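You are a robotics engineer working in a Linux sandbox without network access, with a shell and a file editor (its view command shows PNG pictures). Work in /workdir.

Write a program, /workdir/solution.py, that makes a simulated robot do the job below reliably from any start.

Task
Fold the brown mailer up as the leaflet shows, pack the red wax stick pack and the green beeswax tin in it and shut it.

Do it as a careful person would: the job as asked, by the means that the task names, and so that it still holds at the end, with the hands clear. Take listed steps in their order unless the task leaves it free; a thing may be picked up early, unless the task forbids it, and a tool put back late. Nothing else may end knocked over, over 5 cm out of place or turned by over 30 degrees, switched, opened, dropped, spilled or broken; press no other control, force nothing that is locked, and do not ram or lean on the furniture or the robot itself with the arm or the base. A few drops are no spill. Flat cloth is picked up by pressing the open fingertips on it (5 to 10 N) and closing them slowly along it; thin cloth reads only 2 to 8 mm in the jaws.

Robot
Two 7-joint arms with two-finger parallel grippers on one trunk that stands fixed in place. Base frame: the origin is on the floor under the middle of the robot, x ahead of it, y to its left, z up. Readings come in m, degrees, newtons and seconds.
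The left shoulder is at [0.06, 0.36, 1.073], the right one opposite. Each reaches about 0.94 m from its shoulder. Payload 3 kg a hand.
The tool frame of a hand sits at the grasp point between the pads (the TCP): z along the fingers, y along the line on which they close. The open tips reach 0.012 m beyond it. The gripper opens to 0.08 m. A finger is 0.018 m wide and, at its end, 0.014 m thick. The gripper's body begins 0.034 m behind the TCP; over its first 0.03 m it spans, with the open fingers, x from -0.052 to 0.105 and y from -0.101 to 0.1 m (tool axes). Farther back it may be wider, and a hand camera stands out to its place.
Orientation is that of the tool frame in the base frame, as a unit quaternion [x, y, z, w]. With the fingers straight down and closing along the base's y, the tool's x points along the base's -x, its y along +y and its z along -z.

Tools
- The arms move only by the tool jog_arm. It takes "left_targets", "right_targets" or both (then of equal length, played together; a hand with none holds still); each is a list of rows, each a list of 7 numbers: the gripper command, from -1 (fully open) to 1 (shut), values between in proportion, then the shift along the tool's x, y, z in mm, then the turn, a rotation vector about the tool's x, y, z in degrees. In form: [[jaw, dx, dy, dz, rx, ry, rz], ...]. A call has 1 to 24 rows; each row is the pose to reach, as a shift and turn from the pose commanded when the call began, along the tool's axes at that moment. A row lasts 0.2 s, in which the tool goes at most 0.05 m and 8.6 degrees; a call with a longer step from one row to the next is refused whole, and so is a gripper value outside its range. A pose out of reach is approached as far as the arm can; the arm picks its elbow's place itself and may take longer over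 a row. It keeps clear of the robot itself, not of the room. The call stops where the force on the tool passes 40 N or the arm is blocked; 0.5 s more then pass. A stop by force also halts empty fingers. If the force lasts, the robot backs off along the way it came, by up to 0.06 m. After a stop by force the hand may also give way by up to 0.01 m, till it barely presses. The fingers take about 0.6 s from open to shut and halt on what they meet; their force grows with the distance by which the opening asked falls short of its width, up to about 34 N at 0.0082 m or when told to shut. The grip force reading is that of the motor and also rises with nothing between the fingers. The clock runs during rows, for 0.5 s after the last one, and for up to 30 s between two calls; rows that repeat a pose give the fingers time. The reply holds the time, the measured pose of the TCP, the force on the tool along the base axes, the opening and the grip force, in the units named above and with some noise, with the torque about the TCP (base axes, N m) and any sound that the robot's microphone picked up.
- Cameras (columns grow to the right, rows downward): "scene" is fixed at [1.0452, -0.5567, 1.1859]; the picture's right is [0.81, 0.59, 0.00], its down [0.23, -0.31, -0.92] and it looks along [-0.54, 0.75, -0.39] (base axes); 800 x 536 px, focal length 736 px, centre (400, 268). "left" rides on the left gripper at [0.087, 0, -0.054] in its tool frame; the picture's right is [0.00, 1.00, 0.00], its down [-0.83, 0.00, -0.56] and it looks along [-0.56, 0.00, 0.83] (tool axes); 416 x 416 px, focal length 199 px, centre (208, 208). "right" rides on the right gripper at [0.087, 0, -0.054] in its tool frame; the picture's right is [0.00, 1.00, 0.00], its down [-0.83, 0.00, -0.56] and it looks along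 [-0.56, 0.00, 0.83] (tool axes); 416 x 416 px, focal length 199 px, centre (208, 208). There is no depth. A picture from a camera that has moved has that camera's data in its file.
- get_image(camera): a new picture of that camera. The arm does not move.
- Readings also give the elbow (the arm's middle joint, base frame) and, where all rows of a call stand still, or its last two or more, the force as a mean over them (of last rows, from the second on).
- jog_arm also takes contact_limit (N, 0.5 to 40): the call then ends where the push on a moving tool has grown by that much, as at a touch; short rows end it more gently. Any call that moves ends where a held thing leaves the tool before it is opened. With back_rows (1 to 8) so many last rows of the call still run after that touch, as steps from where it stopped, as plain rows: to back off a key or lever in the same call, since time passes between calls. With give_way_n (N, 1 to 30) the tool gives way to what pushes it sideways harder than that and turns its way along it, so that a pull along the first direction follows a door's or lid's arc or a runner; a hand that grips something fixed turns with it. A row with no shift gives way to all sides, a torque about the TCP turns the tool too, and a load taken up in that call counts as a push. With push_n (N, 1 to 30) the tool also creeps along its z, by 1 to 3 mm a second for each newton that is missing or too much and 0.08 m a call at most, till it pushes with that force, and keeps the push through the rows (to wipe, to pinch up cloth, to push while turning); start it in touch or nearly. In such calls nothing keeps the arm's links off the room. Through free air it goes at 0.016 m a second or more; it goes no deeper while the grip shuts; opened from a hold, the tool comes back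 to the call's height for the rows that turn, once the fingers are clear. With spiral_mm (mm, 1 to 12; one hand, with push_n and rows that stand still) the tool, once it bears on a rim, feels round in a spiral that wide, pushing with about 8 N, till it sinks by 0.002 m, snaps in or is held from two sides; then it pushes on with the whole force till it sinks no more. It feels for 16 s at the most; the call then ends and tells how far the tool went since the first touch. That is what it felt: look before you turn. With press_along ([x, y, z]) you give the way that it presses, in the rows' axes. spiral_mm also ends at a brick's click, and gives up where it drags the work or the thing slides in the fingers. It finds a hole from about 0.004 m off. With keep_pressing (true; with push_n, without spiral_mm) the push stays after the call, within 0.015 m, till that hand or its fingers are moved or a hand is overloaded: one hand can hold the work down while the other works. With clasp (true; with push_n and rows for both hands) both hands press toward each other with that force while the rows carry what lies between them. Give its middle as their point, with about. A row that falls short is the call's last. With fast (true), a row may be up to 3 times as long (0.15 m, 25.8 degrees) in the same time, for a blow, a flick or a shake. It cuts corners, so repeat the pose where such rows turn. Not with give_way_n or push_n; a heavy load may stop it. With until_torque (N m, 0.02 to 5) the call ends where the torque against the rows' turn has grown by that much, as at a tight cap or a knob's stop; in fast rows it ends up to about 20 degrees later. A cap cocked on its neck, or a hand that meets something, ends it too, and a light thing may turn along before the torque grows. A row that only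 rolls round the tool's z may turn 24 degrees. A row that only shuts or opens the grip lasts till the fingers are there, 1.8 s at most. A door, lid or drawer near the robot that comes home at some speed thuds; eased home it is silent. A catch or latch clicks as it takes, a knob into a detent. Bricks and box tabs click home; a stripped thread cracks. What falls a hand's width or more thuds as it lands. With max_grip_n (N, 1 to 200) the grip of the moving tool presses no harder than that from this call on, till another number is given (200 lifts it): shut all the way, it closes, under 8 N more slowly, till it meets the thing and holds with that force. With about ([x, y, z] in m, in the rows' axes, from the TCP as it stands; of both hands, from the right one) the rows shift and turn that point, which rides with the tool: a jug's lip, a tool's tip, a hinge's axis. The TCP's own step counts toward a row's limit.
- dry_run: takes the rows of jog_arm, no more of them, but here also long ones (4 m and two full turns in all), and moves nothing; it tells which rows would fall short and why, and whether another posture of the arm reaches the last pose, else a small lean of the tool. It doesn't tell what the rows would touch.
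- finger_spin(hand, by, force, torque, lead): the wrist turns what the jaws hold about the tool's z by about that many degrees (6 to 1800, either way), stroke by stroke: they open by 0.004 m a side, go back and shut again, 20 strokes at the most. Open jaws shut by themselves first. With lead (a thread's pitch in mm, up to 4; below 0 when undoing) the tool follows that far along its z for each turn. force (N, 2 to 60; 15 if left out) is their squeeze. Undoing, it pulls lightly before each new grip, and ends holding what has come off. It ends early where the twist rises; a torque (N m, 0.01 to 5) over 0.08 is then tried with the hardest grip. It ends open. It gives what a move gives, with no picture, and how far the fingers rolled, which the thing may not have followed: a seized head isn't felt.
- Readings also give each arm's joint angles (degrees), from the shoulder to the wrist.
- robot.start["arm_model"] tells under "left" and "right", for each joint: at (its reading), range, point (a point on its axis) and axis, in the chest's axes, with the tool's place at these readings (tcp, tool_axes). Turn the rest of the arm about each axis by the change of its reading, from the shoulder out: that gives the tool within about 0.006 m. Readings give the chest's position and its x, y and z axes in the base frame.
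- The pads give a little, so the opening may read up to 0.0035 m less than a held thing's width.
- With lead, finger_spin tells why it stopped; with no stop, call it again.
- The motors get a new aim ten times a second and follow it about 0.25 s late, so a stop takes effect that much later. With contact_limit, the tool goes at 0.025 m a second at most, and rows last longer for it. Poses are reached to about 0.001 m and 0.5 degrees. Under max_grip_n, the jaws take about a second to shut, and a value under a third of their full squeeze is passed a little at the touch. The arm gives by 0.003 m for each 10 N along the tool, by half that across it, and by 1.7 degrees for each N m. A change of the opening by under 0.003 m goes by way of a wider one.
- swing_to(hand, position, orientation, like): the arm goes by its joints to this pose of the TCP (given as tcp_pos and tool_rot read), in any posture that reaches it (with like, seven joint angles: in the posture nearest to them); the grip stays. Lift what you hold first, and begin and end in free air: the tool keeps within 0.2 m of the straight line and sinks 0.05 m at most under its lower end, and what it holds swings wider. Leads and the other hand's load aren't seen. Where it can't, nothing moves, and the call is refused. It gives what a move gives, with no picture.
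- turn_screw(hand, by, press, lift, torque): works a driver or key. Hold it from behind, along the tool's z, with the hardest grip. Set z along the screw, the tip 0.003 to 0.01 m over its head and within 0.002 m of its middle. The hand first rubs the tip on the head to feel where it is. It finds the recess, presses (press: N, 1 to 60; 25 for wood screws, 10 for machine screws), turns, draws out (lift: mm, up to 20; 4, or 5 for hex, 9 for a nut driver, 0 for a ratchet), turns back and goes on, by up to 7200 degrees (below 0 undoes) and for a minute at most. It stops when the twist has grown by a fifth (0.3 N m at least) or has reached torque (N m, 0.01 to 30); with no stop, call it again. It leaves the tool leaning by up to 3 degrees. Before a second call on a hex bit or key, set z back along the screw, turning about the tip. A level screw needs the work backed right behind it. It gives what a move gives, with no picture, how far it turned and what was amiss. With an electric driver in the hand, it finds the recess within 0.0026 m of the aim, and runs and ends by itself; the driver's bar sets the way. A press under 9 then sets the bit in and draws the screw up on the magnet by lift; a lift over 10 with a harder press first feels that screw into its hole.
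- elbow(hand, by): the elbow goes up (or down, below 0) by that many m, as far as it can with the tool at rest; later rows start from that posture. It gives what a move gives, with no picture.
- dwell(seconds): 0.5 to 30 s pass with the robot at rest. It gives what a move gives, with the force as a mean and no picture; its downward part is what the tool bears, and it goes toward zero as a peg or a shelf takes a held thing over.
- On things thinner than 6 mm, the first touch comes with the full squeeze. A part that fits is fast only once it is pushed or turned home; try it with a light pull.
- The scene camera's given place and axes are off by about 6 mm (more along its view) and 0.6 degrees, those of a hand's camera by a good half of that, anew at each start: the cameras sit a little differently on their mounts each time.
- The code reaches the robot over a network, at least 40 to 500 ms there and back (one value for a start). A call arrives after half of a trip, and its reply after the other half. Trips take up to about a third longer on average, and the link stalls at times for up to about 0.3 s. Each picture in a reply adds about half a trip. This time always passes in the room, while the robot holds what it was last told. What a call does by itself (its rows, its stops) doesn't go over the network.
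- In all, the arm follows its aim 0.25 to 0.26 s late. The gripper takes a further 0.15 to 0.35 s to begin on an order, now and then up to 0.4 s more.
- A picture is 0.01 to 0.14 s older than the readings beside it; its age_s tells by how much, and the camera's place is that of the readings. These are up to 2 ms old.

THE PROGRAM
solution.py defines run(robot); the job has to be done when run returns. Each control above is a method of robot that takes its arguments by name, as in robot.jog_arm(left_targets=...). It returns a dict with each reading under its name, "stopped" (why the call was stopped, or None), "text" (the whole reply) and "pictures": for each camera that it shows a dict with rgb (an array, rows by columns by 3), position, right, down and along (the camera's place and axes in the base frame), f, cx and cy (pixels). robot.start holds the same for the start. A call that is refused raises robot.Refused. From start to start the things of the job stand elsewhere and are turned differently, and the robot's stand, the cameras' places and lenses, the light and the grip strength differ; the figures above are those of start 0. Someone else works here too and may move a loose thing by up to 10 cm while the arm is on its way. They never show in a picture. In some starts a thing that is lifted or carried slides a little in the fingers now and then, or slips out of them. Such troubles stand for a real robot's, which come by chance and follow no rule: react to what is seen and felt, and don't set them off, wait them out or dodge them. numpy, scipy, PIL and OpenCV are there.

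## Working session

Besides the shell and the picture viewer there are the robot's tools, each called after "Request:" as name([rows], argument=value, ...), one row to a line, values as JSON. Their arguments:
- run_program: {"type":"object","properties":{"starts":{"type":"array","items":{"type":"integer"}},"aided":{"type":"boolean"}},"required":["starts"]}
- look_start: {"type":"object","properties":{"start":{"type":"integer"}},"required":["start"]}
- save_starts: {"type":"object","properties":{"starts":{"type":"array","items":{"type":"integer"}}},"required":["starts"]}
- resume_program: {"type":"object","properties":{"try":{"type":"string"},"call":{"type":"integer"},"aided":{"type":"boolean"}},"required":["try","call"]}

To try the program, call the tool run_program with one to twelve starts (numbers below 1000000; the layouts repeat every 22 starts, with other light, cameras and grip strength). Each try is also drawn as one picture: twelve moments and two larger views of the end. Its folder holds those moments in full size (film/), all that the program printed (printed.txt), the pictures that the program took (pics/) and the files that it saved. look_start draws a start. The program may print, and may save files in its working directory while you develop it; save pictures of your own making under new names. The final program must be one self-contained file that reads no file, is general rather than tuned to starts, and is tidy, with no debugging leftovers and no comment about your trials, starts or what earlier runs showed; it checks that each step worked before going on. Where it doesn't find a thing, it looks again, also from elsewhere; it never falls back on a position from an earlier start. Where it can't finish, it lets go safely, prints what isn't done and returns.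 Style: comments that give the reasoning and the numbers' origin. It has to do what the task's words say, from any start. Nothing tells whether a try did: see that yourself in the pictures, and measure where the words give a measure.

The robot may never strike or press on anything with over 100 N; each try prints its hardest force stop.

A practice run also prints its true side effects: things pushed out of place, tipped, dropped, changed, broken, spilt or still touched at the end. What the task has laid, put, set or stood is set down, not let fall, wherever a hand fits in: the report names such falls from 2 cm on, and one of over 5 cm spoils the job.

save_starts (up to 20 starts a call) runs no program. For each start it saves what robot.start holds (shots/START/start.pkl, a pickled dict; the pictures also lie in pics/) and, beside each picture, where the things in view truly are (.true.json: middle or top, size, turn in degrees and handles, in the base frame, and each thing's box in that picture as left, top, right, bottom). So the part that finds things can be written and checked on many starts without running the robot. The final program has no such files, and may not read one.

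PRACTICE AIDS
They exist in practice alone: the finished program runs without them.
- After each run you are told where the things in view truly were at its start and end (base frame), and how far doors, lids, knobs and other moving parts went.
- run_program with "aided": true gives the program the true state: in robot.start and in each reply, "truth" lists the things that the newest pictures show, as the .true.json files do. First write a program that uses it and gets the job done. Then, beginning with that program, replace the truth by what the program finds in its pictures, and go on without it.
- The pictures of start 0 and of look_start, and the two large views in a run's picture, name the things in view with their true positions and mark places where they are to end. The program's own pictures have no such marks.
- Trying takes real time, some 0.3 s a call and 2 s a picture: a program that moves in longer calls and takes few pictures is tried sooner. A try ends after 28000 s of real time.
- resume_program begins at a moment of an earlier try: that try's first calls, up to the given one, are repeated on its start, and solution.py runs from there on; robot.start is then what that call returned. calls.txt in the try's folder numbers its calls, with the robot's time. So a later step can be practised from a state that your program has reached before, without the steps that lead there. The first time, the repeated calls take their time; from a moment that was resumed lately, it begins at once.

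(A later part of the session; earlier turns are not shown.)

```bash
cd /workdir/dev; cp -r ../src /tmp/src_bak_0515; ./S "faults={'start0':[(20,112,3)],'start2':[(68,114,22)]}.get(os.getcwd().split('_')[-1],[])"; cat ../solution.py
```

```text
import sys, os
os.environ['OMP_NUM_THREADS']=os.environ['OPENBLAS_NUM_THREADS']='1'
sys.path.insert(0,'/workdir/dev')
import main
def run(robot):
    main.main(robot, faults={'start0':[(20,112,3)],'start2':[(68,114,22)]}.get(os.getcwd().split('_')[-1],[]))
```

Request:
run_program(starts=[0,2,4,7,10,11,13,14,15,17,20,21], aided=true)

```text
start 0: the program ran to its end; ended at 943 s after 553 calls; force stops 11, the hardest at 49 N; side effects: none; picture: runs/081_start0/film.png
truly, at the start (base frame, m): brown mailer middle [0.61, -0.049, 0.741], turned -45.0 degrees; red wax stick pack middle [0.448, 0.198, 0.748], turned 38.0 degrees; brown mailer inside top [0.613, -0.046, 0.743], turned -45.0 degrees; green beeswax tin middle [0.338, 0.104, 0.749], turned 146.0 degrees; brown mailer front wall middle [0.552, -0.107, 0.741], turned to 0.0 degrees (shut 90.0, open 0.0); brown mailer left inner wall middle [0.479, 0.083, 0.741], turned to -0.0 degrees (shut 90.0, open 0.0); brown mailer right front ear middle [0.629, -0.182, 0.741], turned to -0.0 degrees (shut 90.0, open 0.0); brown mailer left wall top middle [0.502, 0.059, 0.741], turned to -0.0 degrees (shut 90.0, open 0.0); brown mailer left back ear middle [0.591, 0.084, 0.741], turned to 0.0 degrees (shut 90.0, open 0.0); brown mailer left outer wall middle [0.526, 0.035, 0.741], turned to -0.0 degrees (shut 90.0, open 0.0); brown mailer left lid wing middle [0.655, 0.136, 0.741], turned to 0.0 degrees (shut 90.0, open 0.0); brown mailer left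 front ear middle [0.477, -0.03, 0.741], turned to -0.0 degrees (shut 90.0, open 0.0); brown mailer right outer wall middle [0.694, -0.133, 0.741], turned to -0.0 degrees (shut 90.0, open 0.0); brown mailer right wall top middle [0.718, -0.157, 0.741], turned to -0.0 degrees (shut 90.0, open 0.0); brown mailer right inner wall middle [0.741, -0.181, 0.741], turned to -0.0 degrees (shut 90.0, open 0.0); mailer leaflet middle [0.804, 0.27, 0.887], turned -43.0 degrees
truly, at the end (base frame, m): brown mailer middle [0.544, 0.117, 0.741], turned -68.0 degrees; red wax stick pack middle [0.505, 0.26, 0.748], turned 38.0 degrees; brown mailer inside top [0.548, 0.119, 0.743], turned -68.0 degrees; green beeswax tin middle [0.62, 0.248, 0.749], turned 139.0 degrees; brown mailer right lid wing middle [0.63, 0.045, 0.853], turned to 0.1 degrees (shut 90.0, open 0.0); brown mailer left lid wing middle [0.556, 0.229, 0.852], turned to 0.3 degrees (shut 90.0, open 0.0); brown mailer tuck flap middle [0.593, 0.137, 0.929], turned to 0.9 degrees (shut 90.0, open 0.0); brown mailer right inner wall middle [0.581, 0.027, 0.804], turned to 79.3 degrees (shut 90.0, open 0.0); brown mailer right wall top middle [0.592, 0.0, 0.793], turned to 33.1 degrees (shut 90.0, open 0.0); brown mailer left wall top middle [0.512, 0.196, 0.802], turned to 91.9 degrees (shut 90.0, open 0.0); brown mailer lid middle [0.593, 0.137, 0.852], turned to 0.2 degrees (shut 90.0, open 0.0); brown mailer right front ear middle [0.549, 0.028, 0.771], turned to 90.2 degrees (shut 90.0, open 0.0); brown mailer right outer wall middle [0.585, 0.018, 0.766], turned to 51.9 degrees (shut 90.0, open 0.0); brown mailer right back ear middle [0.604, 0.048, 0.771], turned to 86.2 degrees (shut 90.0, open 0.0); brown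 mailer left outer wall middle [0.511, 0.199, 0.772], turned to 89.5 degrees (shut 90.0, open 0.0); brown mailer left front ear middle [0.485, 0.185, 0.771], turned to 89.4 degrees (shut 90.0, open 0.0)
truly, parts that move: brown mailer front wall turns from 90 (shut) to 0 (open) degrees: 0 at the start, 0 to 150.1 on the way, 89.7 at the end; brown mailer left inner wall turns from 90 (shut) to 0 (open) degrees: -0 at the start, -0 to 137.5 on the way, 87.4 at the end; brown mailer right front ear turns from 90 (shut) to 0 (open) degrees: -0 at the start, -33.9 to 160.8 on the way, 90.2 at the end; brown mailer left wall top turns from 90 (shut) to 0 (open) degrees: -0 at the start, -0.9 to 93 on the way, 91.9 at the end; brown mailer left back ear turns from 90 (shut) to 0 (open) degrees: 0 at the start, -27.8 to 157.1 on the way, 89.4 at the end; brown mailer left outer wall turns from 90 (shut) to 0 (open) degrees: -0 at the start, -0.1 to 90.5 on the way, 89.5 at the end; brown mailer left lid wing turns from 90 (shut) to 0 (open) degrees: 0 at the start, 0 to 0.4 on the way, 0.3 at the end; brown mailer left front ear turns from 90 (shut) to 0 (open) degrees: -0 at the start, -33.9 to 163.8 on the way, 89.4 at the end
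Trouble: the beeswax tin is not where it was
Trouble: a hand met something
Trouble: a hand met something
Trouble: a hand met something
Trouble: a hand met something
Trouble: a hand met something
Trouble: a hand met something
Stopped: the right side wall would not fold. Not done: folding the right side wall, folding the right wing, folding the left wing, folding the lid, packing the wax stick pack, packing the beeswax tin

start 2: the program ran to its end; ended at 1068 s after 624 calls; force stops 0; side effects: none; picture: runs/081_start2/film.png
truly, at the start (base frame, m): brown mailer middle [0.564, -0.042, 0.741], turned -26.0 degrees; red wax stick pack middle [0.509, 0.257, 0.748], turned 48.0 degrees; brown mailer inside top [0.565, -0.038, 0.743], turned -26.0 degrees; green beeswax tin middle [0.392, 0.158, 0.749], turned 3.0 degrees; mailer leaflet middle [0.753, 0.262, 0.887], turned -43.0 degrees; brown mailer right front ear middle [0.625, -0.161, 0.741], turned to -0.0 degrees (shut 90.0, open 0.0); brown mailer right wall top middle [0.701, -0.109, 0.741], turned to -0.0 degrees (shut 90.0, open 0.0); brown mailer right outer wall middle [0.671, -0.094, 0.741], turned to -0.0 degrees (shut 90.0, open 0.0); brown mailer right inner wall middle [0.731, -0.123, 0.741], turned to -0.0 degrees (shut 90.0, open 0.0); brown mailer front wall middle [0.528, -0.115, 0.741], turned to 0.0 degrees (shut 90.0, open 0.0); brown mailer right back ear middle [0.696, -0.016, 0.741], turned to 0.0 degrees (shut 90.0, open 0.0); brown mailer back wall middle [0.6, 0.032, 0.741], turned to -0.0 degrees (shut 90.0, open 0.0); brown mailer tuck flap middle [0.668, 0.173, 0.741], turned to -0.0 degrees (shut 90.0, open 0.0); brown mailer left lid wing middle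 [0.546, 0.148, 0.741], turned to 0.0 degrees (shut 90.0, open 0.0); brown mailer right lid wing middle [0.724, 0.061, 0.741], turned to 0.0 degrees (shut 90.0, open 0.0); brown mailer left front ear middle [0.432, -0.067, 0.741], turned to -0.0 degrees (shut 90.0, open 0.0)
truly, at the end (base frame, m): brown mailer middle [0.566, -0.119, 0.741], turned -78.0 degrees; brown mailer right wall top middle [0.584, -0.202, 0.802], turned to 92.7 degrees (shut 90.0, open 0.0); brown mailer right outer wall middle [0.585, -0.205, 0.772], turned to 89.6 degrees (shut 90.0, open 0.0); brown mailer right lid wing middle [0.584, -0.189, 0.778], turned to 100.5 degrees (shut 90.0, open 0.0); brown mailer right inner wall middle [0.583, -0.198, 0.773], turned to 86.6 degrees (shut 90.0, open 0.0); brown mailer front wall middle [0.516, -0.129, 0.772], turned to 90.1 degrees (shut 90.0, open 0.0); brown mailer lid middle [0.568, -0.118, 0.8], turned to 92.3 degrees (shut 90.0, open 0.0); mailer leaflet middle [0.753, 0.262, 0.887], turned -43.0 degrees; brown mailer back wall middle [0.617, -0.108, 0.772], turned to 90.4 degrees (shut 90.0, open 0.0); brown mailer left wall top middle [0.549, -0.035, 0.803], turned to 86.7 degrees (shut 90.0, open 0.0); brown mailer left inner wall middle [0.55, -0.039, 0.773], turned to 92.6 degrees (shut 90.0, open 0.0); brown mailer left outer wall middle [0.548, -0.032, 0.772], turned to 89.6 degrees (shut 90.0, open 0.0)
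truly, parts that move: brown mailer right front ear turns from 90 (shut) to 0 (open) degrees: -0 at the start, -36.2 to 161.2 on the way, 89.4 at the end; brown mailer right wall top turns from 90 (shut) to 0 (open) degrees: -0 at the start, -0.9 to 94 on the way, 92.7 at the end; brown mailer right outer wall turns from 90 (shut) to 0 (open) degrees: -0 at the start, -0.7 to 90.5 on the way, 89.6 at the end; brown mailer right inner wall turns from 90 (shut) to 0 (open) degrees: -0 at the start, -0 to 137.9 on the way, 86.6 at the end; brown mailer front wall turns from 90 (shut) to 0 (open) degrees: 0 at the start, 0 to 150.6 on the way, 90.1 at the end; brown mailer right back ear turns from 90 (shut) to 0 (open) degrees: 0 at the start, -35.7 to 158.7 on the way, 89.4 at the end; brown mailer back wall turns from 90 (shut) to 0 (open) degrees: -0 at the start, -0.1 to 150.2 on the way, 90.4 at the end; brown mailer tuck flap turns from 90 (shut) to 0 (open) degrees: -0 at the start, -0 to 115.6 on the way, 87.2 at the end
Trouble: the mailer is out of reach
Trouble: the mailer is not where it was
Trouble: injected

start 4: the program ran to its end; ended at 1136 s after 554 calls; force stops 0; side effects: none; picture: runs/081_start4/film.png
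truly, at the start (base frame, m): brown mailer middle [0.639, -0.034, 0.741], turned -29.0 degrees; red wax stick pack middle [0.46, 0.215, 0.748], turned 25.0 degrees; brown mailer inside top [0.641, -0.03, 0.743], turned -29.0 degrees; green beeswax tin middle [0.568, 0.247, 0.749], turned -150.0 degrees; brown mailer front wall middle [0.599, -0.105, 0.741], turned to 0.0 degrees (shut 90.0, open 0.0); brown mailer right front ear middle [0.694, -0.157, 0.741], turned to -0.0 degrees (shut 90.0, open 0.0); brown mailer left lid wing middle [0.631, 0.156, 0.741], turned to 0.0 degrees (shut 90.0, open 0.0); brown mailer left front ear middle [0.506, -0.052, 0.741], turned to -0.0 degrees (shut 90.0, open 0.0); brown mailer right outer wall middle [0.743, -0.092, 0.741], turned to -0.0 degrees (shut 90.0, open 0.0); brown mailer right wall top middle [0.773, -0.108, 0.741], turned to -0.0 degrees (shut 90.0, open 0.0); brown mailer left back ear middle [0.584, 0.089, 0.741], turned to 0.0 degrees (shut 90.0, open 0.0); brown mailer right inner wall middle [0.801, -0.124, 0.741], turned to -0.0 degrees (shut 90.0, open 0.0); brown mailer tuck flap middle [0.755, 0.175, 0.741], turned to -0.0 degrees (shut 90.0, open 0.0); brown mailer left outer wall middle [0.535, 0.024, 0.741], turned to -0.0 degrees (shut 90.0, open 0.0); brown mailer lid middle [0.718, 0.108, 0.741], turned to -0.0 degrees (shut 90.0, open 0.0); brown mailer left inner wall middle [0.477, 0.056, 0.741], turned to -0.0 degrees (shut 90.0, open 0.0)
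truly, at the end (base frame, m): brown mailer middle [0.613, 0.051, 0.741], turned -75.0 degrees; brown mailer left wall top middle [0.592, 0.134, 0.802], turned to 92.7 degrees (shut 90.0, open 0.0); brown mailer left outer wall middle [0.591, 0.137, 0.772], turned to 89.6 degrees (shut 90.0, open 0.0); brown mailer left inner wall middle [0.593, 0.13, 0.773], turned to 86.6 degrees (shut 90.0, open 0.0); brown mailer lid middle [0.614, 0.051, 0.8], turned to 91.5 degrees (shut 90.0, open 0.0); brown mailer front wall middle [0.563, 0.038, 0.772], turned to 89.3 degrees (shut 90.0, open 0.0); brown mailer right wall top middle [0.635, -0.031, 0.802], turned to 91.6 degrees (shut 90.0, open 0.0)
truly, parts that move: brown mailer front wall turns from 90 (shut) to 0 (open) degrees: 0 at the start, 0 to 149.6 on the way, 89.3 at the end; brown mailer right front ear turns from 90 (shut) to 0 (open) degrees: -0 at the start, -32 to 159.8 on the way, 89.4 at the end; brown mailer left lid wing turns from 90 (shut) to 0 (open) degrees: 0 at the start, 0 to 172 on the way, 101 at the end; brown mailer left front ear turns from 90 (shut) to 0 (open) degrees: -0 at the start, -32 to 163.5 on the way, 89.4 at the end; brown mailer right outer wall turns from 90 (shut) to 0 (open) degrees: -0 at the start, -1.2 to 90.5 on the way, 89.5 at the end; brown mailer right wall top turns from 90 (shut) to 0 (open) degrees: -0 at the start, -0.9 to 94 on the way, 91.6 at the end; brown mailer left back ear turns from 90 (shut) to 0 (open) degrees: 0 at the start, -32.9 to 156.4 on the way, 89.5 at the end; brown mailer right inner wall turns from 90 (shut) to 0 (open) degrees: -0 at the start, -0 to 136.5 on the way, 87.8 at the end

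start 7: the program ran to its end; ended at 1115 s after 588 calls; force stops 1, the hardest at 40 N; side effects: none; picture: runs/081_start7/film.png
truly, at the start (base frame, m): brown mailer middle [0.561, -0.073, 0.741], turned -60.0 degrees; red wax stick pack middle [0.399, 0.184, 0.748], turned -32.0 degrees; brown mailer inside top [0.565, -0.071, 0.743], turned -60.0 degrees; green beeswax tin middle [0.325, 0.091, 0.749], turned 64.0 degrees; mailer leaflet middle [0.732, 0.271, 0.887], turned -41.0 degrees; brown mailer right wall top middle [0.638, -0.205, 0.741], turned to -0.0 degrees (shut 90.0, open 0.0); brown mailer right inner wall middle [0.655, -0.233, 0.741], turned to -0.0 degrees (shut 90.0, open 0.0); brown mailer right outer wall middle [0.621, -0.176, 0.741], turned to -0.0 degrees (shut 90.0, open 0.0); brown mailer right front ear middle [0.546, -0.206, 0.741], turned to -0.0 degrees (shut 90.0, open 0.0); brown mailer right back ear middle [0.685, -0.125, 0.741], turned to 0.0 degrees (shut 90.0, open 0.0); brown mailer front wall middle [0.491, -0.114, 0.741], turned to 0.0 degrees (shut 90.0, open 0.0); brown mailer left lid wing middle [0.652, 0.095, 0.741], turned to 0.0 degrees (shut 90.0, open 0.0); brown mailer back wall middle [0.632, -0.031, 0.741], turned to -0.0 degrees (shut 90.0, open 0.0); brown mailer right lid wing middle [0.752, -0.077, 0.741], turned to 0.0 degrees (shut 90.0, open 0.0); brown mailer left back ear middle [0.577, 0.061, 0.741], turned to 0.0 degrees (shut 90.0, open 0.0); brown mailer left inner wall middle [0.468, 0.088, 0.741], turned to -0.0 degrees (shut 90.0, open 0.0)
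truly, at the end (base frame, m): brown mailer right wall top middle [0.579, -0.173, 0.802], turned to 91.0 degrees (shut 90.0, open 0.0); brown mailer right outer wall middle [0.58, -0.176, 0.772], turned to 89.5 degrees (shut 90.0, open 0.0); brown mailer right inner wall middle [0.578, -0.169, 0.773], turned to 88.4 degrees (shut 90.0, open 0.0); brown mailer front wall middle [0.511, -0.099, 0.772], turned to 86.3 degrees (shut 90.0, open 0.0); brown mailer tuck flap middle [0.516, -0.098, 0.771], turned to 87.2 degrees (shut 90.0, open 0.0); brown mailer lid middle [0.565, -0.089, 0.8], turned to 92.2 degrees (shut 90.0, open 0.0); mailer leaflet middle [0.732, 0.271, 0.887], turned -41.0 degrees; brown mailer left wall top middle [0.548, -0.005, 0.803], turned to 90.0 degrees (shut 90.0, open 0.0); brown mailer left inner wall middle [0.549, -0.009, 0.773], turned to 89.4 degrees (shut 90.0, open 0.0); brown mailer left outer wall middle [0.547, -0.002, 0.772], turned to 89.5 degrees (shut 90.0, open 0.0)
truly, parts that move: brown mailer right wall top turns from 90 (shut) to 0 (open) degrees: -0 at the start, -1 to 94.1 on the way, 91 at the end; brown mailer right inner wall turns from 90 (shut) to 0 (open) degrees: -0 at the start, -0 to 136.7 on the way, 88.4 at the end; brown mailer right outer wall turns from 90 (shut) to 0 (open) degrees: -0 at the start, -0.1 to 90.5 on the way, 89.5 at the end; brown mailer right front ear turns from 90 (shut) to 0 (open) degrees: -0 at the start, -27 to 162.5 on the way, 89.4 at the end; brown mailer right back ear turns from 90 (shut) to 0 (open) degrees: 0 at the start, -48.2 to 160 on the way, 89.4 at the end; brown mailer front wall turns from 90 (shut) to 0 (open) degrees: 0 at the start, 0 to 147.9 on the way,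 86.3 at the end; brown mailer left lid wing turns from 90 (shut) to 0 (open) degrees: 0 at the start, 0 to 172 on the way, 100.7 at the end; brown mailer back wall turns from 90 (shut) to 0 (open) degrees: -0 at the start, -0.1 to 153.5 on the way, 90.4 at the end

start 10: the program ran to its end; ended at 1064 s after 574 calls; force stops 0; side effects: none; picture: runs/081_start10/film.png
truly, at the start (base frame, m): brown mailer middle [0.552, -0.051, 0.741], turned -50.0 degrees; red wax stick pack middle [0.432, 0.236, 0.748], turned -28.0 degrees; brown mailer inside top [0.555, -0.049, 0.743], turned -50.0 degrees; green beeswax tin middle [0.568, 0.232, 0.749], turned 56.0 degrees; brown mailer left inner wall middle [0.433, 0.092, 0.741], turned to -0.0 degrees (shut 90.0, open 0.0); brown mailer left lid wing middle [0.614, 0.129, 0.741], turned to 0.0 degrees (shut 90.0, open 0.0); brown mailer left back ear middle [0.545, 0.083, 0.741], turned to 0.0 degrees (shut 90.0, open 0.0); brown mailer front wall middle [0.489, -0.103, 0.741], turned to -0.0 degrees (shut 90.0, open 0.0); brown mailer left wall top middle [0.454, 0.067, 0.741], turned to -0.0 degrees (shut 90.0, open 0.0); brown mailer right front ear middle [0.559, -0.185, 0.741], turned to -0.0 degrees (shut 90.0, open 0.0); brown mailer left outer wall middle [0.476, 0.041, 0.741], turned to -0.0 degrees (shut 90.0, open 0.0); brown mailer right outer wall middle [0.628, -0.143, 0.741], turned to -0.0 degrees (shut 90.0, open 0.0); brown mailer right wall top middle [0.65, -0.169, 0.741], turned to -0.0 degrees (shut 90.0, open 0.0); brown mailer left front ear middle [0.421, -0.02, 0.741], turned to -0.0 degrees (shut 90.0, open 0.0); brown mailer right inner wall middle [0.671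, -0.194, 0.741], turned to -0.0 degrees (shut 90.0, open 0.0); brown mailer back wall middle [0.615, 0.001, 0.741], turned to -0.0 degrees (shut 90.0, open 0.0)
truly, at the end (base frame, m): brown mailer middle [0.563, -0.014, 0.741], turned -86.0 degrees; brown mailer right wall top middle [0.569, -0.099, 0.803], turned to 86.1 degrees (shut 90.0, open 0.0); brown mailer left wall top middle [0.557, 0.071, 0.802], turned to 92.3 degrees (shut 90.0, open 0.0); brown mailer right outer wall middle [0.569, -0.102, 0.772], turned to 89.6 degrees (shut 90.0, open 0.0); brown mailer right inner wall middle [0.569, -0.095, 0.773], turned to 93.2 degrees (shut 90.0, open 0.0); brown mailer left outer wall middle [0.556, 0.074, 0.772], turned to 89.6 degrees (shut 90.0, open 0.0); brown mailer left inner wall middle [0.557, 0.067, 0.773], turned to 87.1 degrees (shut 90.0, open 0.0); brown mailer front wall middle [0.511, -0.018, 0.772], turned to 89.4 degrees (shut 90.0, open 0.0); brown mailer lid middle [0.563, -0.014, 0.8], turned to 91.6 degrees (shut 90.0, open 0.0)
truly, parts that move: brown mailer left inner wall turns from 90 (shut) to 0 (open) degrees: -0 at the start, -0 to 137.1 on the way, 87.1 at the end; brown mailer left lid wing turns from 90 (shut) to 0 (open) degrees: 0 at the start, 0 to 172 on the way, 101.2 at the end; brown mailer left back ear turns from 90 (shut) to 0 (open) degrees: 0 at the start, -34.1 to 156.9 on the way, 89.4 at the end; brown mailer front wall turns from 90 (shut) to 0 (open) degrees: -0 at the start, -0 to 150.6 on the way, 89.4 at the end; brown mailer left wall top turns from 90 (shut) to 0 (open) degrees: -0 at the start, -0.9 to 94.1 on the way, 92.3 at the end; brown mailer right front ear turns from 90 (shut) to 0 (open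) degrees: -0 at the start, -36.4 to 161.9 on the way, 89.4 at the end; brown mailer left outer wall turns from 90 (shut) to 0 (open) degrees: -0 at the start, -0.1 to 90.5 on the way, 89.6 at the end; brown mailer right outer wall turns from 90 (shut) to 0 (open) degrees: -0 at the start, -0.1 to 90.4 on the way, 89.6 at the end

start 11: the program ran to its end; ended at 551 s after 301 calls; force stops 0; side effects: none; picture: runs/081_start11/film.png
truly, at the start (base frame, m): brown mailer middle [0.447, -0.115, 0.741], turned -70.0 degrees; red wax stick pack middle [0.667, 0.137, 0.748], turned -8.0 degrees; brown mailer inside top [0.451, -0.114, 0.743], turned -70.0 degrees; green beeswax tin middle [0.547, 0.131, 0.749], turned 98.0 degrees; brown mailer right back ear middle [0.56, -0.189, 0.741], turned to 0.0 degrees (shut 90.0, open 0.0); brown mailer right wall top middle [0.499, -0.259, 0.741], turned to -0.0 degrees (shut 90.0, open 0.0); brown mailer right inner wall middle [0.51, -0.29, 0.741], turned to -0.0 degrees (shut 90.0, open 0.0); brown mailer right outer wall middle [0.488, -0.227, 0.741], turned to -0.0 degrees (shut 90.0, open 0.0); brown mailer right lid wing middle [0.634, -0.154, 0.741], turned to 0.0 degrees (shut 90.0, open 0.0); thin shelf board middle [0.645, -0.451, 0.789], turned 0.0 degrees; mailer leaflet middle [0.816, -0.099, 0.887], turned -93.0 degrees; brown mailer right front ear middle [0.408, -0.243, 0.741], turned to -0.0 degrees (shut 90.0, open 0.0); brown mailer back wall middle [0.525, -0.087, 0.741], turned to -0.0 degrees (shut 90.0, open 0.0); brown mailer lid middle [0.6, -0.06, 0.741], turned to -0.0 degrees (shut 90.0, open 0.0); thin shelf board middle [0.645, -0.493, 0.789], turned 0.0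 degrees; brown mailer front wall middle [0.371, -0.142, 0.741], turned to 0.0 degrees (shut 90.0, open 0.0)
truly, at the end (base frame, m): brown mailer middle [0.526, -0.018, 0.742], turned -44.0 degrees; red wax stick pack middle [0.683, -0.287, 0.748], turned -23.0 degrees; brown mailer inside top [0.529, -0.015, 0.743], turned -44.0 degrees; green beeswax tin middle [0.784, 0.195, 0.749], turned 98.0 degrees; brown mailer right front ear middle [0.561, -0.137, 0.769], turned to 0.0 degrees (shut 90.0, open 0.0); brown mailer left lid wing middle [0.568, 0.168, 0.742], turned to 0.0 degrees (shut 90.0, open 0.0); brown mailer front wall middle [0.483, -0.062, 0.77], turned to 69.5 degrees (shut 90.0, open 0.0); brown mailer left back ear middle [0.505, 0.115, 0.742], turned to 0.1 degrees (shut 90.0, open 0.0); brown mailer right outer wall middle [0.612, -0.101, 0.742], turned to 0.1 degrees (shut 90.0, open 0.0); brown mailer right wall top middle [0.636, -0.124, 0.742], turned to 0.1 degrees (shut 90.0, open 0.0); brown mailer right inner wall middle [0.66, -0.147, 0.742], turned to -0.0 degrees (shut 90.0, open 0.0); brown mailer lid middle [0.639, 0.099, 0.742], turned to -0.0 degrees (shut 90.0, open 0.0); brown mailer tuck flap middle [0.693, 0.154, 0.742], turned to -0.0 degrees (shut 90.0, open 0.0); brown mailer back wall middle [0.584, 0.041, 0.742], turned to 0.0 degrees (shut 90.0, open 0.0); brown mailer left wall top middle [0.417, 0.088, 0.742], turned to -0.0 degrees (shut 90.0, open 0.0); brown mailer left outer wall middle [0.441, 0.065, 0.742], turned to 0.0 degrees (shut 90.0, open 0.0)
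truly, parts that move: brown mailer right back ear turns from 90 (shut) to 0 (open) degrees: 0 at the start, 0 to 0 on the way, 0 at the end; brown mailer right wall top turns from 90 (shut) to 0 (open) degrees: -0 at the start, -0 to 0.2 on the way, 0.1 at the end; brown mailer right inner wall turns from 90 (shut) to 0 (open) degrees: -0 at the start, -0 to -0 on the way, -0 at the end; brown mailer right outer wall turns from 90 (shut) to 0 (open) degrees: -0 at the start, -0 to 0.3 on the way, 0.1 at the end; brown mailer right lid wing turns from 90 (shut) to 0 (open) degrees: 0 at the start, 0 to 0 on the way, 0 at the end; brown mailer right front ear turns from 90 (shut) to 0 (open) degrees: -0 at the start, -0 to 0.1 on the way, 0 at the end; brown mailer back wall turns from 90 (shut) to 0 (open) degrees: -0 at the start, -0 to -0 on the way, 0 at the end; brown mailer lid turns from 90 (shut) to 0 (open) degrees: -0 at the start, -0 to -0 on the way, -0 at the end
Trouble: there was nothing to press on
Trouble: there was nothing to press on
Trouble: there was nothing to press on
Trouble: there was nothing to press on
Trouble: there was nothing to press on
Stopped: the front wall would not fold. Not done: folding the front wall, folding the back wall, folding the right back ear, folding the right front ear, folding the left back ear, folding the left front ear, folding the front and back wall, folding the left side wall, folding the right side wall, folding the right wing, folding the left wing, folding the lid, packing the wax stick pack, packing the beeswax tin

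start 13: the program ran to its end; ended at 585 s after 293 calls; force stops 1, the hardest at 40 N; side effects: none; picture: runs/081_start13/film.png
truly, at the start (base frame, m): brown mailer middle [0.432, -0.143, 0.741], turned -73.0 degrees; red wax stick pack middle [0.65, 0.161, 0.748], turned 15.0 degrees; brown mailer inside top [0.436, -0.142, 0.743], turned -73.0 degrees; green beeswax tin middle [0.517, 0.136, 0.749], turned -4.0 degrees; thin shelf board middle [0.645, -0.451, 0.789], turned 0.0 degrees; brown mailer right back ear middle [0.54, -0.223, 0.741], turned to 0.0 degrees (shut 90.0, open 0.0); brown mailer right inner wall middle [0.486, -0.321, 0.741], turned to -0.0 degrees (shut 90.0, open 0.0); brown mailer right wall top middle [0.477, -0.29, 0.741], turned to -0.0 degrees (shut 90.0, open 0.0); brown mailer right outer wall middle [0.467, -0.257, 0.741], turned to -0.0 degrees (shut 90.0, open 0.0); brown mailer right lid wing middle [0.616, -0.191, 0.741], turned to 0.0 degrees (shut 90.0, open 0.0); brown mailer left lid wing middle [0.558, -0.001, 0.741], turned to 0.0 degrees (shut 90.0, open 0.0); thin shelf board middle [0.645, -0.493, 0.789], turned 0.0 degrees; mailer leaflet middle [0.815, -0.137, 0.887], turned -89.0 degrees; brown mailer right front ear middle [0.386, -0.27, 0.741], turned to -0.0 degrees (shut 90.0, open 0.0); brown mailer back wall middle [0.511, -0.119, 0.741], turned to -0.0 degrees (shut 90.0, open 0.0); thin shelf board middle [0.645, -0.535, 0.789], turned 0.0 degrees
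truly, at the end (base frame, m): brown mailer middle [0.511, -0.02, 0.742], turned -51.0 degrees; red wax stick pack middle [0.792, 0.2, 0.748], turned 0.0 degrees; brown mailer inside top [0.514, -0.018, 0.743], turned -51.0 degrees; green beeswax tin middle [0.672, -0.256, 0.749], turned -4.0 degrees; brown mailer right front ear middle [0.53, -0.143, 0.768], turned to 0.1 degrees (shut 90.0, open 0.0); brown mailer left lid wing middle [0.575, 0.159, 0.742], turned to 0.0 degrees (shut 90.0, open 0.0); brown mailer front wall middle [0.462, -0.059, 0.77], turned to 68.1 degrees (shut 90.0, open 0.0); brown mailer left back ear middle [0.506, 0.114, 0.742], turned to 0.1 degrees (shut 90.0, open 0.0); brown mailer right outer wall middle [0.586, -0.113, 0.742], turned to 0.0 degrees (shut 90.0, open 0.0); brown mailer right wall top middle [0.607, -0.139, 0.742], turned to -0.0 degrees (shut 90.0, open 0.0); brown mailer right inner wall middle [0.628, -0.165, 0.742], turned to -0.0 degrees (shut 90.0, open 0.0); brown mailer left wall top middle [0.415, 0.099, 0.742], turned to -0.0 degrees (shut 90.0, open 0.0); brown mailer left inner wall middle [0.394, 0.124, 0.742], turned to -0.0 degrees (shut 90.0, open 0.0); brown mailer left outer wall middle [0.436, 0.073, 0.742], turned to 0.1 degrees (shut 90.0, open 0.0); brown mailer lid middle [0.638, 0.082, 0.742], turned to -0.0 degrees (shut 90.0, open 0.0); brown mailer right back ear middle [0.641, -0.053, 0.742], turned to 0.3 degrees (shut 90.0, open 0.0)
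truly, parts that move: brown mailer right back ear turns from 90 (shut) to 0 (open) degrees: 0 at the start, 0 to 2.1 on the way, 0.3 at the end; brown mailer right inner wall turns from 90 (shut) to 0 (open) degrees: -0 at the start, -0 to -0 on the way, -0 at the end; brown mailer right wall top turns from 90 (shut) to 0 (open) degrees: -0 at the start, -0 to -0 on the way, -0 at the end; brown mailer right outer wall turns from 90 (shut) to 0 (open) degrees: -0 at the start, -0 to 0.2 on the way, 0 at the end; brown mailer right lid wing turns from 90 (shut) to 0 (open) degrees: 0 at the start, 0 to 0.2 on the way, 0.2 at the end; brown mailer left lid wing turns from 90 (shut) to 0 (open) degrees: 0 at the start, 0 to 0 on the way, 0 at the end; brown mailer right front ear turns from 90 (shut) to 0 (open) degrees: -0 at the start, -0 to 0.2 on the way, 0.1 at the end; brown mailer back wall turns from 90 (shut) to 0 (open) degrees: -0 at the start, -0 to -0 on the way, 0 at the end
Trouble: there was nothing to press on
Trouble: there was nothing to press on
Trouble: there was nothing to press on
Trouble: there was nothing to press on
Trouble: there was nothing to press on
Stopped: the front wall would not fold. Not done: folding the front wall, folding the back wall, folding the right back ear, folding the right front ear, folding the left back ear, folding the left front ear, folding the front and back wall, folding the left side wall, folding the right side wall, folding the right wing, folding the left wing, folding the lid, packing the wax stick pack, packing the beeswax tin

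start 14: the program ran to its end; ended at 1046 s after 566 calls; force stops 0; side effects: none; picture: runs/081_start14/film.png
truly, at the start (base frame, m): brown mailer middle [0.472, -0.136, 0.741], turned -105.0 degrees; red wax stick pack middle [0.666, 0.086, 0.748], turned 42.0 degrees; brown mailer inside top [0.475, -0.137, 0.743], turned -105.0 degrees; green beeswax tin middle [0.551, 0.126, 0.749], turned -138.0 degrees; brown mailer right back ear middle [0.521, -0.261, 0.741], turned to 0.0 degrees (shut 90.0, open 0.0); brown mailer right outer wall middle [0.441, -0.251, 0.741], turned to -0.0 degrees (shut 90.0, open 0.0); brown mailer right wall top middle [0.432, -0.284, 0.741], turned to -0.0 degrees (shut 90.0, open 0.0); brown mailer back wall middle [0.551, -0.158, 0.741], turned to -0.0 degrees (shut 90.0, open 0.0); brown mailer left inner wall middle [0.52, 0.043, 0.741], turned to -0.0 degrees (shut 90.0, open 0.0); brown mailer right inner wall middle [0.423, -0.316, 0.741], turned to -0.0 degrees (shut 90.0, open 0.0); brown mailer right lid wing middle [0.603, -0.274, 0.741], turned to 0.0 degrees (shut 90.0, open 0.0); brown mailer left wall top middle [0.511, 0.011, 0.741], turned to -0.0 degrees (shut 90.0, open 0.0); brown mailer right front ear middle [0.366, -0.219, 0.741], turned to -0.0 degrees (shut 90.0, open 0.0); brown mailer lid middle [0.628, -0.179, 0.741], turned to -0.0 degrees (shut 90.0, open 0.0); brown mailer front wall middle [0.393, -0.115, 0.741], turned to 0.0 degrees (shut 90.0, open 0.0); brown mailer left outer wall middle [0.503, -0.021, 0.741], turned to -0.0 degrees (shut 90.0, open 0.0)
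truly, at the end (base frame, m): brown mailer middle [0.57, -0.057, 0.741], turned -89.0 degrees; brown mailer right wall top middle [0.571, -0.142, 0.802], turned to 91.9 degrees (shut 90.0, open 0.0); brown mailer right outer wall middle [0.572, -0.146, 0.772], turned to 89.6 degrees (shut 90.0, open 0.0); brown mailer right inner wall middle [0.571, -0.139, 0.773], turned to 87.4 degrees (shut 90.0, open 0.0); brown mailer front wall middle [0.518, -0.058, 0.772], turned to 89.3 degrees (shut 90.0, open 0.0); brown mailer lid middle [0.57, -0.057, 0.8], turned to 91.5 degrees (shut 90.0, open 0.0); thin shelf board middle [0.695, -0.501, 0.789], turned 0.0 degrees; brown mailer left wall top middle [0.568, 0.028, 0.802], turned to 92.1 degrees (shut 90.0, open 0.0); thin shelf board middle [0.695, -0.543, 0.789], turned 0.0 degrees; brown mailer left outer wall middle [0.568, 0.031, 0.772], turned to 89.6 degrees (shut 90.0, open 0.0); brown mailer left inner wall middle [0.568, 0.024, 0.773], turned to 87.2 degrees (shut 90.0, open 0.0); thin shelf board middle [0.695, -0.585, 0.789], turned 0.0 degrees
truly, parts that move: brown mailer right back ear turns from 90 (shut) to 0 (open) degrees: 0 at the start, -30.9 to 158.2 on the way, 89.4 at the end; brown mailer right outer wall turns from 90 (shut) to 0 (open) degrees: -0 at the start, -0.1 to 90.4 on the way, 89.6 at the end; brown mailer right wall top turns from 90 (shut) to 0 (open) degrees: -0 at the start, -1 to 94.1 on the way, 91.9 at the end; brown mailer back wall turns from 90 (shut) to 0 (open) degrees: -0 at the start, -0 to 149.1 on the way, 91.1 at the end; brown mailer left inner wall turns from 90 (shut) to 0 (open) degrees: -0 at the start, -0 to 137.5 on the way, 87.2 at the end; brown mailer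 right inner wall turns from 90 (shut) to 0 (open) degrees: -0 at the start, -0 to 138.5 on the way, 87.4 at the end; brown mailer right lid wing turns from 90 (shut) to 0 (open) degrees: 0 at the start, 0 to 171.9 on the way, 100.5 at the end; brown mailer left wall top turns from 90 (shut) to 0 (open) degrees: -0 at the start, -0.8 to 94.1 on the way, 92.1 at the end

start 15: the program ran to its end; ended at 1032 s after 588 calls; force stops 0; side effects: none; picture: runs/081_start15/film.png
truly, at the start (base frame, m): brown mailer middle [0.466, -0.142, 0.741], turned -126.0 degrees; red wax stick pack middle [0.536, 0.146, 0.748], turned -35.0 degrees; brown mailer inside top [0.469, -0.145, 0.743], turned -126.0 degrees; green beeswax tin middle [0.384, 0.114, 0.749], turned -52.0 degrees; brown mailer back wall middle [0.532, -0.191, 0.741], turned to -0.0 degrees (shut 90.0, open 0.0); brown mailer lid middle [0.597, -0.238, 0.741], turned to -0.0 degrees (shut 90.0, open 0.0); brown mailer right lid wing middle [0.539, -0.318, 0.741], turned to 0.0 degrees (shut 90.0, open 0.0); brown mailer right back ear middle [0.468, -0.276, 0.741], turned to 0.0 degrees (shut 90.0, open 0.0); brown mailer left lid wing middle [0.656, -0.158, 0.741], turned to 0.0 degrees (shut 90.0, open 0.0); brown mailer tuck flap middle [0.659, -0.283, 0.741], turned to -0.0 degrees (shut 90.0, open 0.0); brown mailer left back ear middle [0.594, -0.103, 0.741], turned to 0.0 degrees (shut 90.0, open 0.0); brown mailer right outer wall middle [0.396, -0.238, 0.741], turned to -0.0 degrees (shut 90.0, open 0.0); brown mailer left outer wall middle [0.536, -0.046, 0.741], turned to -0.0 degrees (shut 90.0, open 0.0); brown mailer right wall top middle [0.376, -0.266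, 0.741], turned to -0.0 degrees (shut 90.0, open 0.0); brown mailer front wall middle [0.4, -0.094, 0.741], turned to 0.0 degrees (shut 90.0, open 0.0); brown mailer left wall top middle [0.556, -0.019, 0.741], turned to -0.0 degrees (shut 90.0, open 0.0)
truly, at the end (base frame, m): thin shelf board middle [0.645, -0.451, 0.789], turned 0.0 degrees; brown mailer right wall top middle [0.568, -0.116, 0.802], turned to 91.6 degrees (shut 90.0, open 0.0); thin shelf board middle [0.645, -0.493, 0.789], turned 0.0 degrees; brown mailer right outer wall middle [0.568, -0.119, 0.772], turned to 89.6 degrees (shut 90.0, open 0.0); brown mailer right inner wall middle [0.567, -0.112, 0.773], turned to 87.7 degrees (shut 90.0, open 0.0); thin shelf board middle [0.645, -0.535, 0.789], turned 0.0 degrees; brown mailer left wall top middle [0.553, 0.054, 0.802], turned to 91.3 degrees (shut 90.0, open 0.0); scalloped partition middle [0.645, -0.577, 0.789], turned 90.0 degrees; brown mailer left outer wall middle [0.552, 0.057, 0.772], turned to 89.5 degrees (shut 90.0, open 0.0); brown mailer front wall middle [0.508, -0.035, 0.772], turned to 89.2 degrees (shut 90.0, open 0.0); brown mailer left inner wall middle [0.553, 0.05, 0.773], turned to 88.0 degrees (shut 90.0, open 0.0); brown mailer lid middle [0.56, -0.031, 0.8], turned to 91.4 degrees (shut 90.0, open 0.0); scalloped partition middle [0.645, -0.619, 0.789], turned -90.0 degrees
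truly, parts that move: brown mailer back wall turns from 90 (shut) to 0 (open) degrees: -0 at the start, -0 to 151 on the way, 91.2 at the end; brown mailer lid turns from 90 (shut) to 0 (open) degrees: -0 at the start, -2.6 to 91.4 on the way, 91.4 at the end; brown mailer right lid wing turns from 90 (shut) to 0 (open) degrees: 0 at the start, 0 to 171.8 on the way, 100.4 at the end; brown mailer right back ear turns from 90 (shut) to 0 (open) degrees: 0 at the start, -38.8 to 161.3 on the way, 89.4 at the end; brown mailer left lid wing turns from 90 (shut) to 0 (open) degrees: 0 at the start, 0 to 172 on the way, 100.5 at the end; brown mailer tuck flap turns from 90 (shut) to 0 (open) degrees: -0 at the start, -0 to 115.6 on the way, 88.2 at the end; brown mailer left back ear turns from 90 (shut) to 0 (open) degrees: 0 at the start, -38.8 to 157.3 on the way, 89.4 at the end; brown mailer right outer wall turns from 90 (shut) to 0 (open) degrees: -0 at the start, -0.1 to 90.5 on the way, 89.6 at the end

start 17: the program ran to its end; ended at 516 s after 350 calls; force stops 0; side effects: none; picture: runs/081_start17/film.png
truly, at the start (base frame, m): brown mailer middle [0.672, -0.209, 0.741], turned -32.0 degrees; red wax stick pack middle [0.632, 0.177, 0.748], turned -138.0 degrees; brown mailer inside top [0.675, -0.206, 0.743], turned -32.0 degrees; green beeswax tin middle [0.497, 0.034, 0.749], turned -9.0 degrees; mailer leaflet middle [0.88, 0.133, 0.887], turned -47.0 degrees; brown mailer left front ear middle [0.539, -0.22, 0.741], turned to -0.0 degrees (shut 90.0, open 0.0); brown mailer left lid wing middle [0.674, -0.019, 0.741], turned to 0.0 degrees (shut 90.0, open 0.0); brown mailer front wall middle [0.629, -0.278,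 0.741], turned to 0.0 degrees (shut 90.0, open 0.0); brown mailer left outer wall middle [0.572, -0.146, 0.741], turned to -0.0 degrees (shut 90.0, open 0.0); brown mailer left wall top middle [0.543, -0.128, 0.741], turned to -0.0 degrees (shut 90.0, open 0.0); brown mailer left inner wall middle [0.515, -0.11, 0.741], turned to -0.0 degrees (shut 90.0, open 0.0); brown mailer left back ear middle [0.624, -0.084, 0.741], turned to 0.0 degrees (shut 90.0, open 0.0); brown mailer tuck flap middle [0.799, -0.006, 0.741], turned to -0.0 degrees (shut 90.0, open 0.0); brown mailer right front ear middle [0.721, -0.334, 0.741], turned to -0.0 degrees (shut 90.0, open 0.0); brown mailer back wall middle [0.716, -0.139, 0.741], turned to -0.0 degrees (shut 90.0, open 0.0); brown mailer lid middle [0.759, -0.071, 0.741], turned to -0.0 degrees (shut 90.0, open 0.0)
truly, at the end (base frame, m): brown mailer middle [0.53, -0.016, 0.742], turned -46.0 degrees; red wax stick pack middle [0.807, -0.261, 0.748], turned 159.0 degrees; brown mailer inside top [0.533, -0.014, 0.743], turned -46.0 degrees; green beeswax tin middle [0.744, -0.358, 0.749], turned -9.0 degrees; brown mailer right front ear middle [0.56, -0.137, 0.769], turned to 0.0 degrees (shut 90.0, open 0.0); brown mailer left lid wing middle [0.578, 0.168, 0.742], turned to 0.0 degrees (shut 90.0, open 0.0); brown mailer front wall middle [0.485, -0.06, 0.77], turned to 68.5 degrees (shut 90.0, open 0.0); brown mailer left back ear middle [0.513, 0.117, 0.742], turned to 0.1 degrees (shut 90.0, open 0.0); brown mailer right outer wall middle [0.613, -0.102, 0.742], turned to 0.0 degrees (shut 90.0, open 0.0); brown mailer right wall top middle [0.636, -0.126, 0.742], turned to 0.0 degrees (shut 90.0, open 0.0); brown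 mailer right inner wall middle [0.659, -0.15, 0.742], turned to -0.0 degrees (shut 90.0, open 0.0); brown mailer lid middle [0.647, 0.097, 0.742], turned to -0.0 degrees (shut 90.0, open 0.0); brown mailer left wall top middle [0.424, 0.093, 0.742], turned to 0.0 degrees (shut 90.0, open 0.0); brown mailer left outer wall middle [0.447, 0.069, 0.742], turned to 0.1 degrees (shut 90.0, open 0.0); brown mailer tuck flap middle [0.702, 0.15, 0.742], turned to -0.0 degrees (shut 90.0, open 0.0); brown mailer left inner wall middle [0.401, 0.117, 0.742], turned to -0.0 degrees (shut 90.0, open 0.0)
truly, parts that move: brown mailer left front ear turns from 90 (shut) to 0 (open) degrees: -0 at the start, -0 to -0 on the way, 0 at the end; brown mailer left lid wing turns from 90 (shut) to 0 (open) degrees: 0 at the start, 0 to 0 on the way, 0 at the end; brown mailer front wall turns from 90 (shut) to 0 (open) degrees: 0 at the start, 0 to 130.6 on the way, 68.5 at the end; brown mailer left outer wall turns from 90 (shut) to 0 (open) degrees: -0 at the start, -0 to 0.1 on the way, 0.1 at the end; brown mailer left wall top turns from 90 (shut) to 0 (open) degrees: -0 at the start, -0 to 0.1 on the way, 0 at the end; brown mailer left inner wall turns from 90 (shut) to 0 (open) degrees: -0 at the start, -0 to -0 on the way, -0 at the end; brown mailer left back ear turns from 90 (shut) to 0 (open) degrees: 0 at the start, 0 to 0.1 on the way, 0.1 at the end; brown mailer tuck flap turns from 90 (shut) to 0 (open) degrees: -0 at the start, -0 to -0 on the way, -0 at the end
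Trouble: the wax stick pack is not where it was
Trouble: there was nothing to press on
Trouble: there was nothing to press on
Trouble: there was nothing to press on
Trouble: there was nothing to press on
Trouble: there was nothing to press on
Stopped: the front wall would not fold. Not done: folding the front wall, folding the back wall, folding the right back ear, folding the right front ear, folding the left back ear, folding the left front ear, folding the front and back wall, folding the left side wall, folding the right side wall, folding the right wing, folding the left wing, folding the lid, packing the wax stick pack, packing the beeswax tin

start 20: the program ran to its end; ended at 1017 s after 599 calls; force stops 0; side effects: none; picture: runs/081_start20/film.png
truly, at the start (base frame, m): brown mailer middle [0.598, -0.069, 0.741], turned -128.0 degrees; red wax stick pack middle [0.85, -0.018, 0.748], turned -42.0 degrees; brown mailer inside top [0.601, -0.071, 0.743], turned -128.0 degrees; green beeswax tin middle [0.64, 0.174, 0.749], turned 89.0 degrees; brown mailer right back ear middle [0.596, -0.203, 0.741], turned to 0.0 degrees (shut 90.0, open 0.0); brown mailer right lid wing middle [0.666, -0.247, 0.741], turned to 0.0 degrees (shut 90.0, open 0.0); mailer leaflet middle [0.765, -0.382, 0.887], turned -134.0 degrees; brown mailer back wall middle [0.663, -0.119, 0.741], turned to -0.0 degrees (shut 90.0, open 0.0); brown mailer right outer wall middle [0.525, -0.163, 0.741], turned to -0.0 degrees (shut 90.0, open 0.0); brown mailer lid middle [0.726, -0.168, 0.741], turned to -0.0 degrees (shut 90.0, open 0.0); brown mailer right wall top middle [0.504, -0.189, 0.741], turned to -0.0 degrees (shut 90.0, open 0.0); brown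 mailer right inner wall middle [0.484, -0.215, 0.741], turned to -0.0 degrees (shut 90.0, open 0.0); brown mailer tuck flap middle [0.787, -0.215, 0.741], turned to -0.0 degrees (shut 90.0, open 0.0); brown mailer right front ear middle [0.468, -0.104, 0.741], turned to -0.0 degrees (shut 90.0, open 0.0); brown mailer left lid wing middle [0.787, -0.09, 0.741], turned to 0.0 degrees (shut 90.0, open 0.0); brown mailer left back ear middle [0.728, -0.033, 0.741], turned to 0.0 degrees (shut 90.0, open 0.0)
truly, at the end (base frame, m): brown mailer middle [0.603, -0.031, 0.741], turned -111.0 degrees; thin shelf board middle [0.42, -0.492, 0.789], turned -45.0 degrees; thin shelf board middle [0.39, -0.522, 0.789], turned -45.0 degrees; thin shelf board middle [0.361, -0.552, 0.789], turned -45.0 degrees; scalloped partition middle [0.331, -0.581, 0.789], turned 45.0 degrees; brown mailer right wall top middle [0.572, -0.111, 0.803], turned to 88.4 degrees (shut 90.0, open 0.0); scalloped partition middle [0.301, -0.611, 0.789], turned -135.0 degrees; brown mailer right outer wall middle [0.571, -0.114, 0.772], turned to 89.5 degrees (shut 90.0, open 0.0); brown mailer right inner wall middle [0.573, -0.107, 0.773], turned to 90.9 degrees (shut 90.0, open 0.0); mailer leaflet middle [0.765, -0.382, 0.887], turned -134.0 degrees; brown mailer lid middle [0.604, -0.032, 0.8], turned to 91.6 degrees (shut 90.0, open 0.0); brown mailer left wall top middle [0.634, 0.048, 0.803], turned to 84.2 degrees (shut 90.0, open 0.0); brown mailer front wall middle [0.555, -0.012, 0.772], turned to 89.5 degrees (shut 90.0, open 0.0); brown mailer left outer wall middle [0.636, 0.051, 0.772], turned to 89.6 degrees (shut 90.0, open 0.0)
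truly, parts that move: brown mailer right back ear turns from 90 (shut) to 0 (open) degrees: 0 at the start, -40.9 to 157.8 on the way, 89.4 at the end; brown mailer right lid wing turns from 90 (shut) to 0 (open) degrees: 0 at the start, 0 to 172 on the way, 100.2 at the end; brown mailer back wall turns from 90 (shut) to 0 (open) degrees: -0 at the start, -0.1 to 151.6 on the way, 91 at the end; brown mailer right outer wall turns from 90 (shut) to 0 (open) degrees: -0 at the start, -0.1 to 90.5 on the way, 89.5 at the end; brown mailer lid turns from 90 (shut) to 0 (open) degrees: -0 at the start, -2.3 to 91.6 on the way, 91.6 at the end; brown mailer right wall top turns from 90 (shut) to 0 (open) degrees: -0 at the start, -0.9 to 91 on the way, 88.4 at the end; brown mailer right inner wall turns from 90 (shut) to 0 (open) degrees: -0 at the start, -0 to 138.4 on the way, 90.9 at the end; brown mailer tuck flap turns from 90 (shut) to 0 (open) degrees: -0 at the start, -0 to 115.4 on the way, 88 at the end
Trouble: the mailer is out of reach

start 21: the program ran to its end; ended at 1181 s after 658 calls; force stops 5, the hardest at 45 N; side effects: none; picture: runs/081_start21/film.png
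truly, at the start (base frame, m): brown mailer middle [0.349, -0.148, 0.741], turned -90.0 degrees; red wax stick pack middle [0.558, 0.105, 0.748], turned 6.0 degrees; brown mailer inside top [0.353, -0.148, 0.743], turned -90.0 degrees; green beeswax tin middle [0.359, 0.142, 0.749], turned 43.0 degrees; brown mailer right lid wing middle [0.511, -0.247, 0.741], turned to 0.0 degrees (shut 90.0, open 0.0); brown mailer right back ear middle [0.43, -0.256, 0.741], turned to 0.0 degrees (shut 90.0, open 0.0); mailer leaflet middle [0.772, -0.167, 0.887], turned -88.0 degrees; brown mailer lid middle [0.511, -0.148, 0.741], turned to -0.0 degrees (shut 90.0, open 0.0); brown mailer tuck flap middle [0.588, -0.148, 0.741], turned to -0.0 degrees (shut 90.0, open 0.0); brown mailer back wall middle [0.431, -0.148, 0.741], turned to -0.0 degrees (shut 90.0, open 0.0); thin shelf board middle [0.595, -0.501, 0.789], turned 0.0 degrees; brown mailer right outer wall middle [0.349, -0.267, 0.741], turned to -0.0 degrees (shut 90.0, open 0.0); brown mailer right wall top middle [0.349, -0.301, 0.741], turned to -0.0 degrees (shut 90.0, open 0.0); brown mailer right inner wall middle [0.349, -0.334, 0.741], turned to -0.0 degrees (shut 90.0, open 0.0); brown mailer left inner wall middle [0.348, 0.037, 0.741], turned to -0.0 degrees (shut 90.0, open 0.0); brown mailer left lid wing middle [0.511, -0.049, 0.741], turned to 0.0 degrees (shut 90.0, open 0.0)
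truly, at the end (base frame, m): brown mailer middle [0.559, 0.029, 0.741], turned -95.0 degrees; thin shelf board middle [0.595, -0.501, 0.789], turned 0.0 degrees; brown mailer left wall top middle [0.567, 0.114, 0.803], turned to 89.3 degrees (shut 90.0, open 0.0); thin shelf board middle [0.595, -0.543, 0.789], turned 0.0 degrees; brown mailer left outer wall middle [0.568, 0.117, 0.772], turned to 89.5 degrees (shut 90.0, open 0.0); brown mailer left inner wall middle [0.567, 0.11, 0.773], turned to 90.0 degrees (shut 90.0, open 0.0); thin shelf board middle [0.595, -0.585, 0.789], turned 0.0 degrees; brown mailer right wall top middle [0.551, -0.056, 0.803], turned to 85.9 degrees (shut 90.0, open 0.0); brown mailer right outer wall middle [0.551, -0.059, 0.772], turned to 89.6 degrees (shut 90.0, open 0.0); brown mailer right inner wall middle [0.552, -0.052, 0.773], turned to 93.4 degrees (shut 90.0, open 0.0); brown mailer front wall middle [0.508, 0.034, 0.772], turned to 89.2 degrees (shut 90.0, open 0.0); brown mailer lid middle [0.56, 0.029, 0.8], turned to 91.4 degrees (shut 90.0, open 0.0); mailer leaflet middle [0.775, -0.167, 0.887], turned -89.0 degrees
truly, parts that move: brown mailer right lid wing turns from 90 (shut) to 0 (open) degrees: 0 at the start, 0 to 172 on the way, 100.7 at the end; brown mailer right back ear turns from 90 (shut) to 0 (open) degrees: 0 at the start, -43.3 to 158.2 on the way, 89.4 at the end; brown mailer lid turns from 90 (shut) to 0 (open) degrees: -0 at the start, -2.9 to 91.4 on the way, 91.4 at the end; brown mailer tuck flap turns from 90 (shut) to 0 (open) degrees: -0 at the start, -0 to 115.6 on the way, 88.2 at the end; brown mailer back wall turns from 90 (shut) to 0 (open) degrees: -0 at the start, -0 to 152.2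 on the way, 91.2 at the end; brown mailer right outer wall turns from 90 (shut) to 0 (open) degrees: -0 at the start, -0.2 to 90.5 on the way, 89.6 at the end; brown mailer right wall top turns from 90 (shut) to 0 (open) degrees: -0 at the start, -1 to 88.5 on the way, 85.9 at the end; brown mailer right inner wall turns from 90 (shut) to 0 (open) degrees: -0 at the start, -0 to 138.5 on the way, 93.4 at the end
Trouble: a hand met something
Trouble: a hand met something
```

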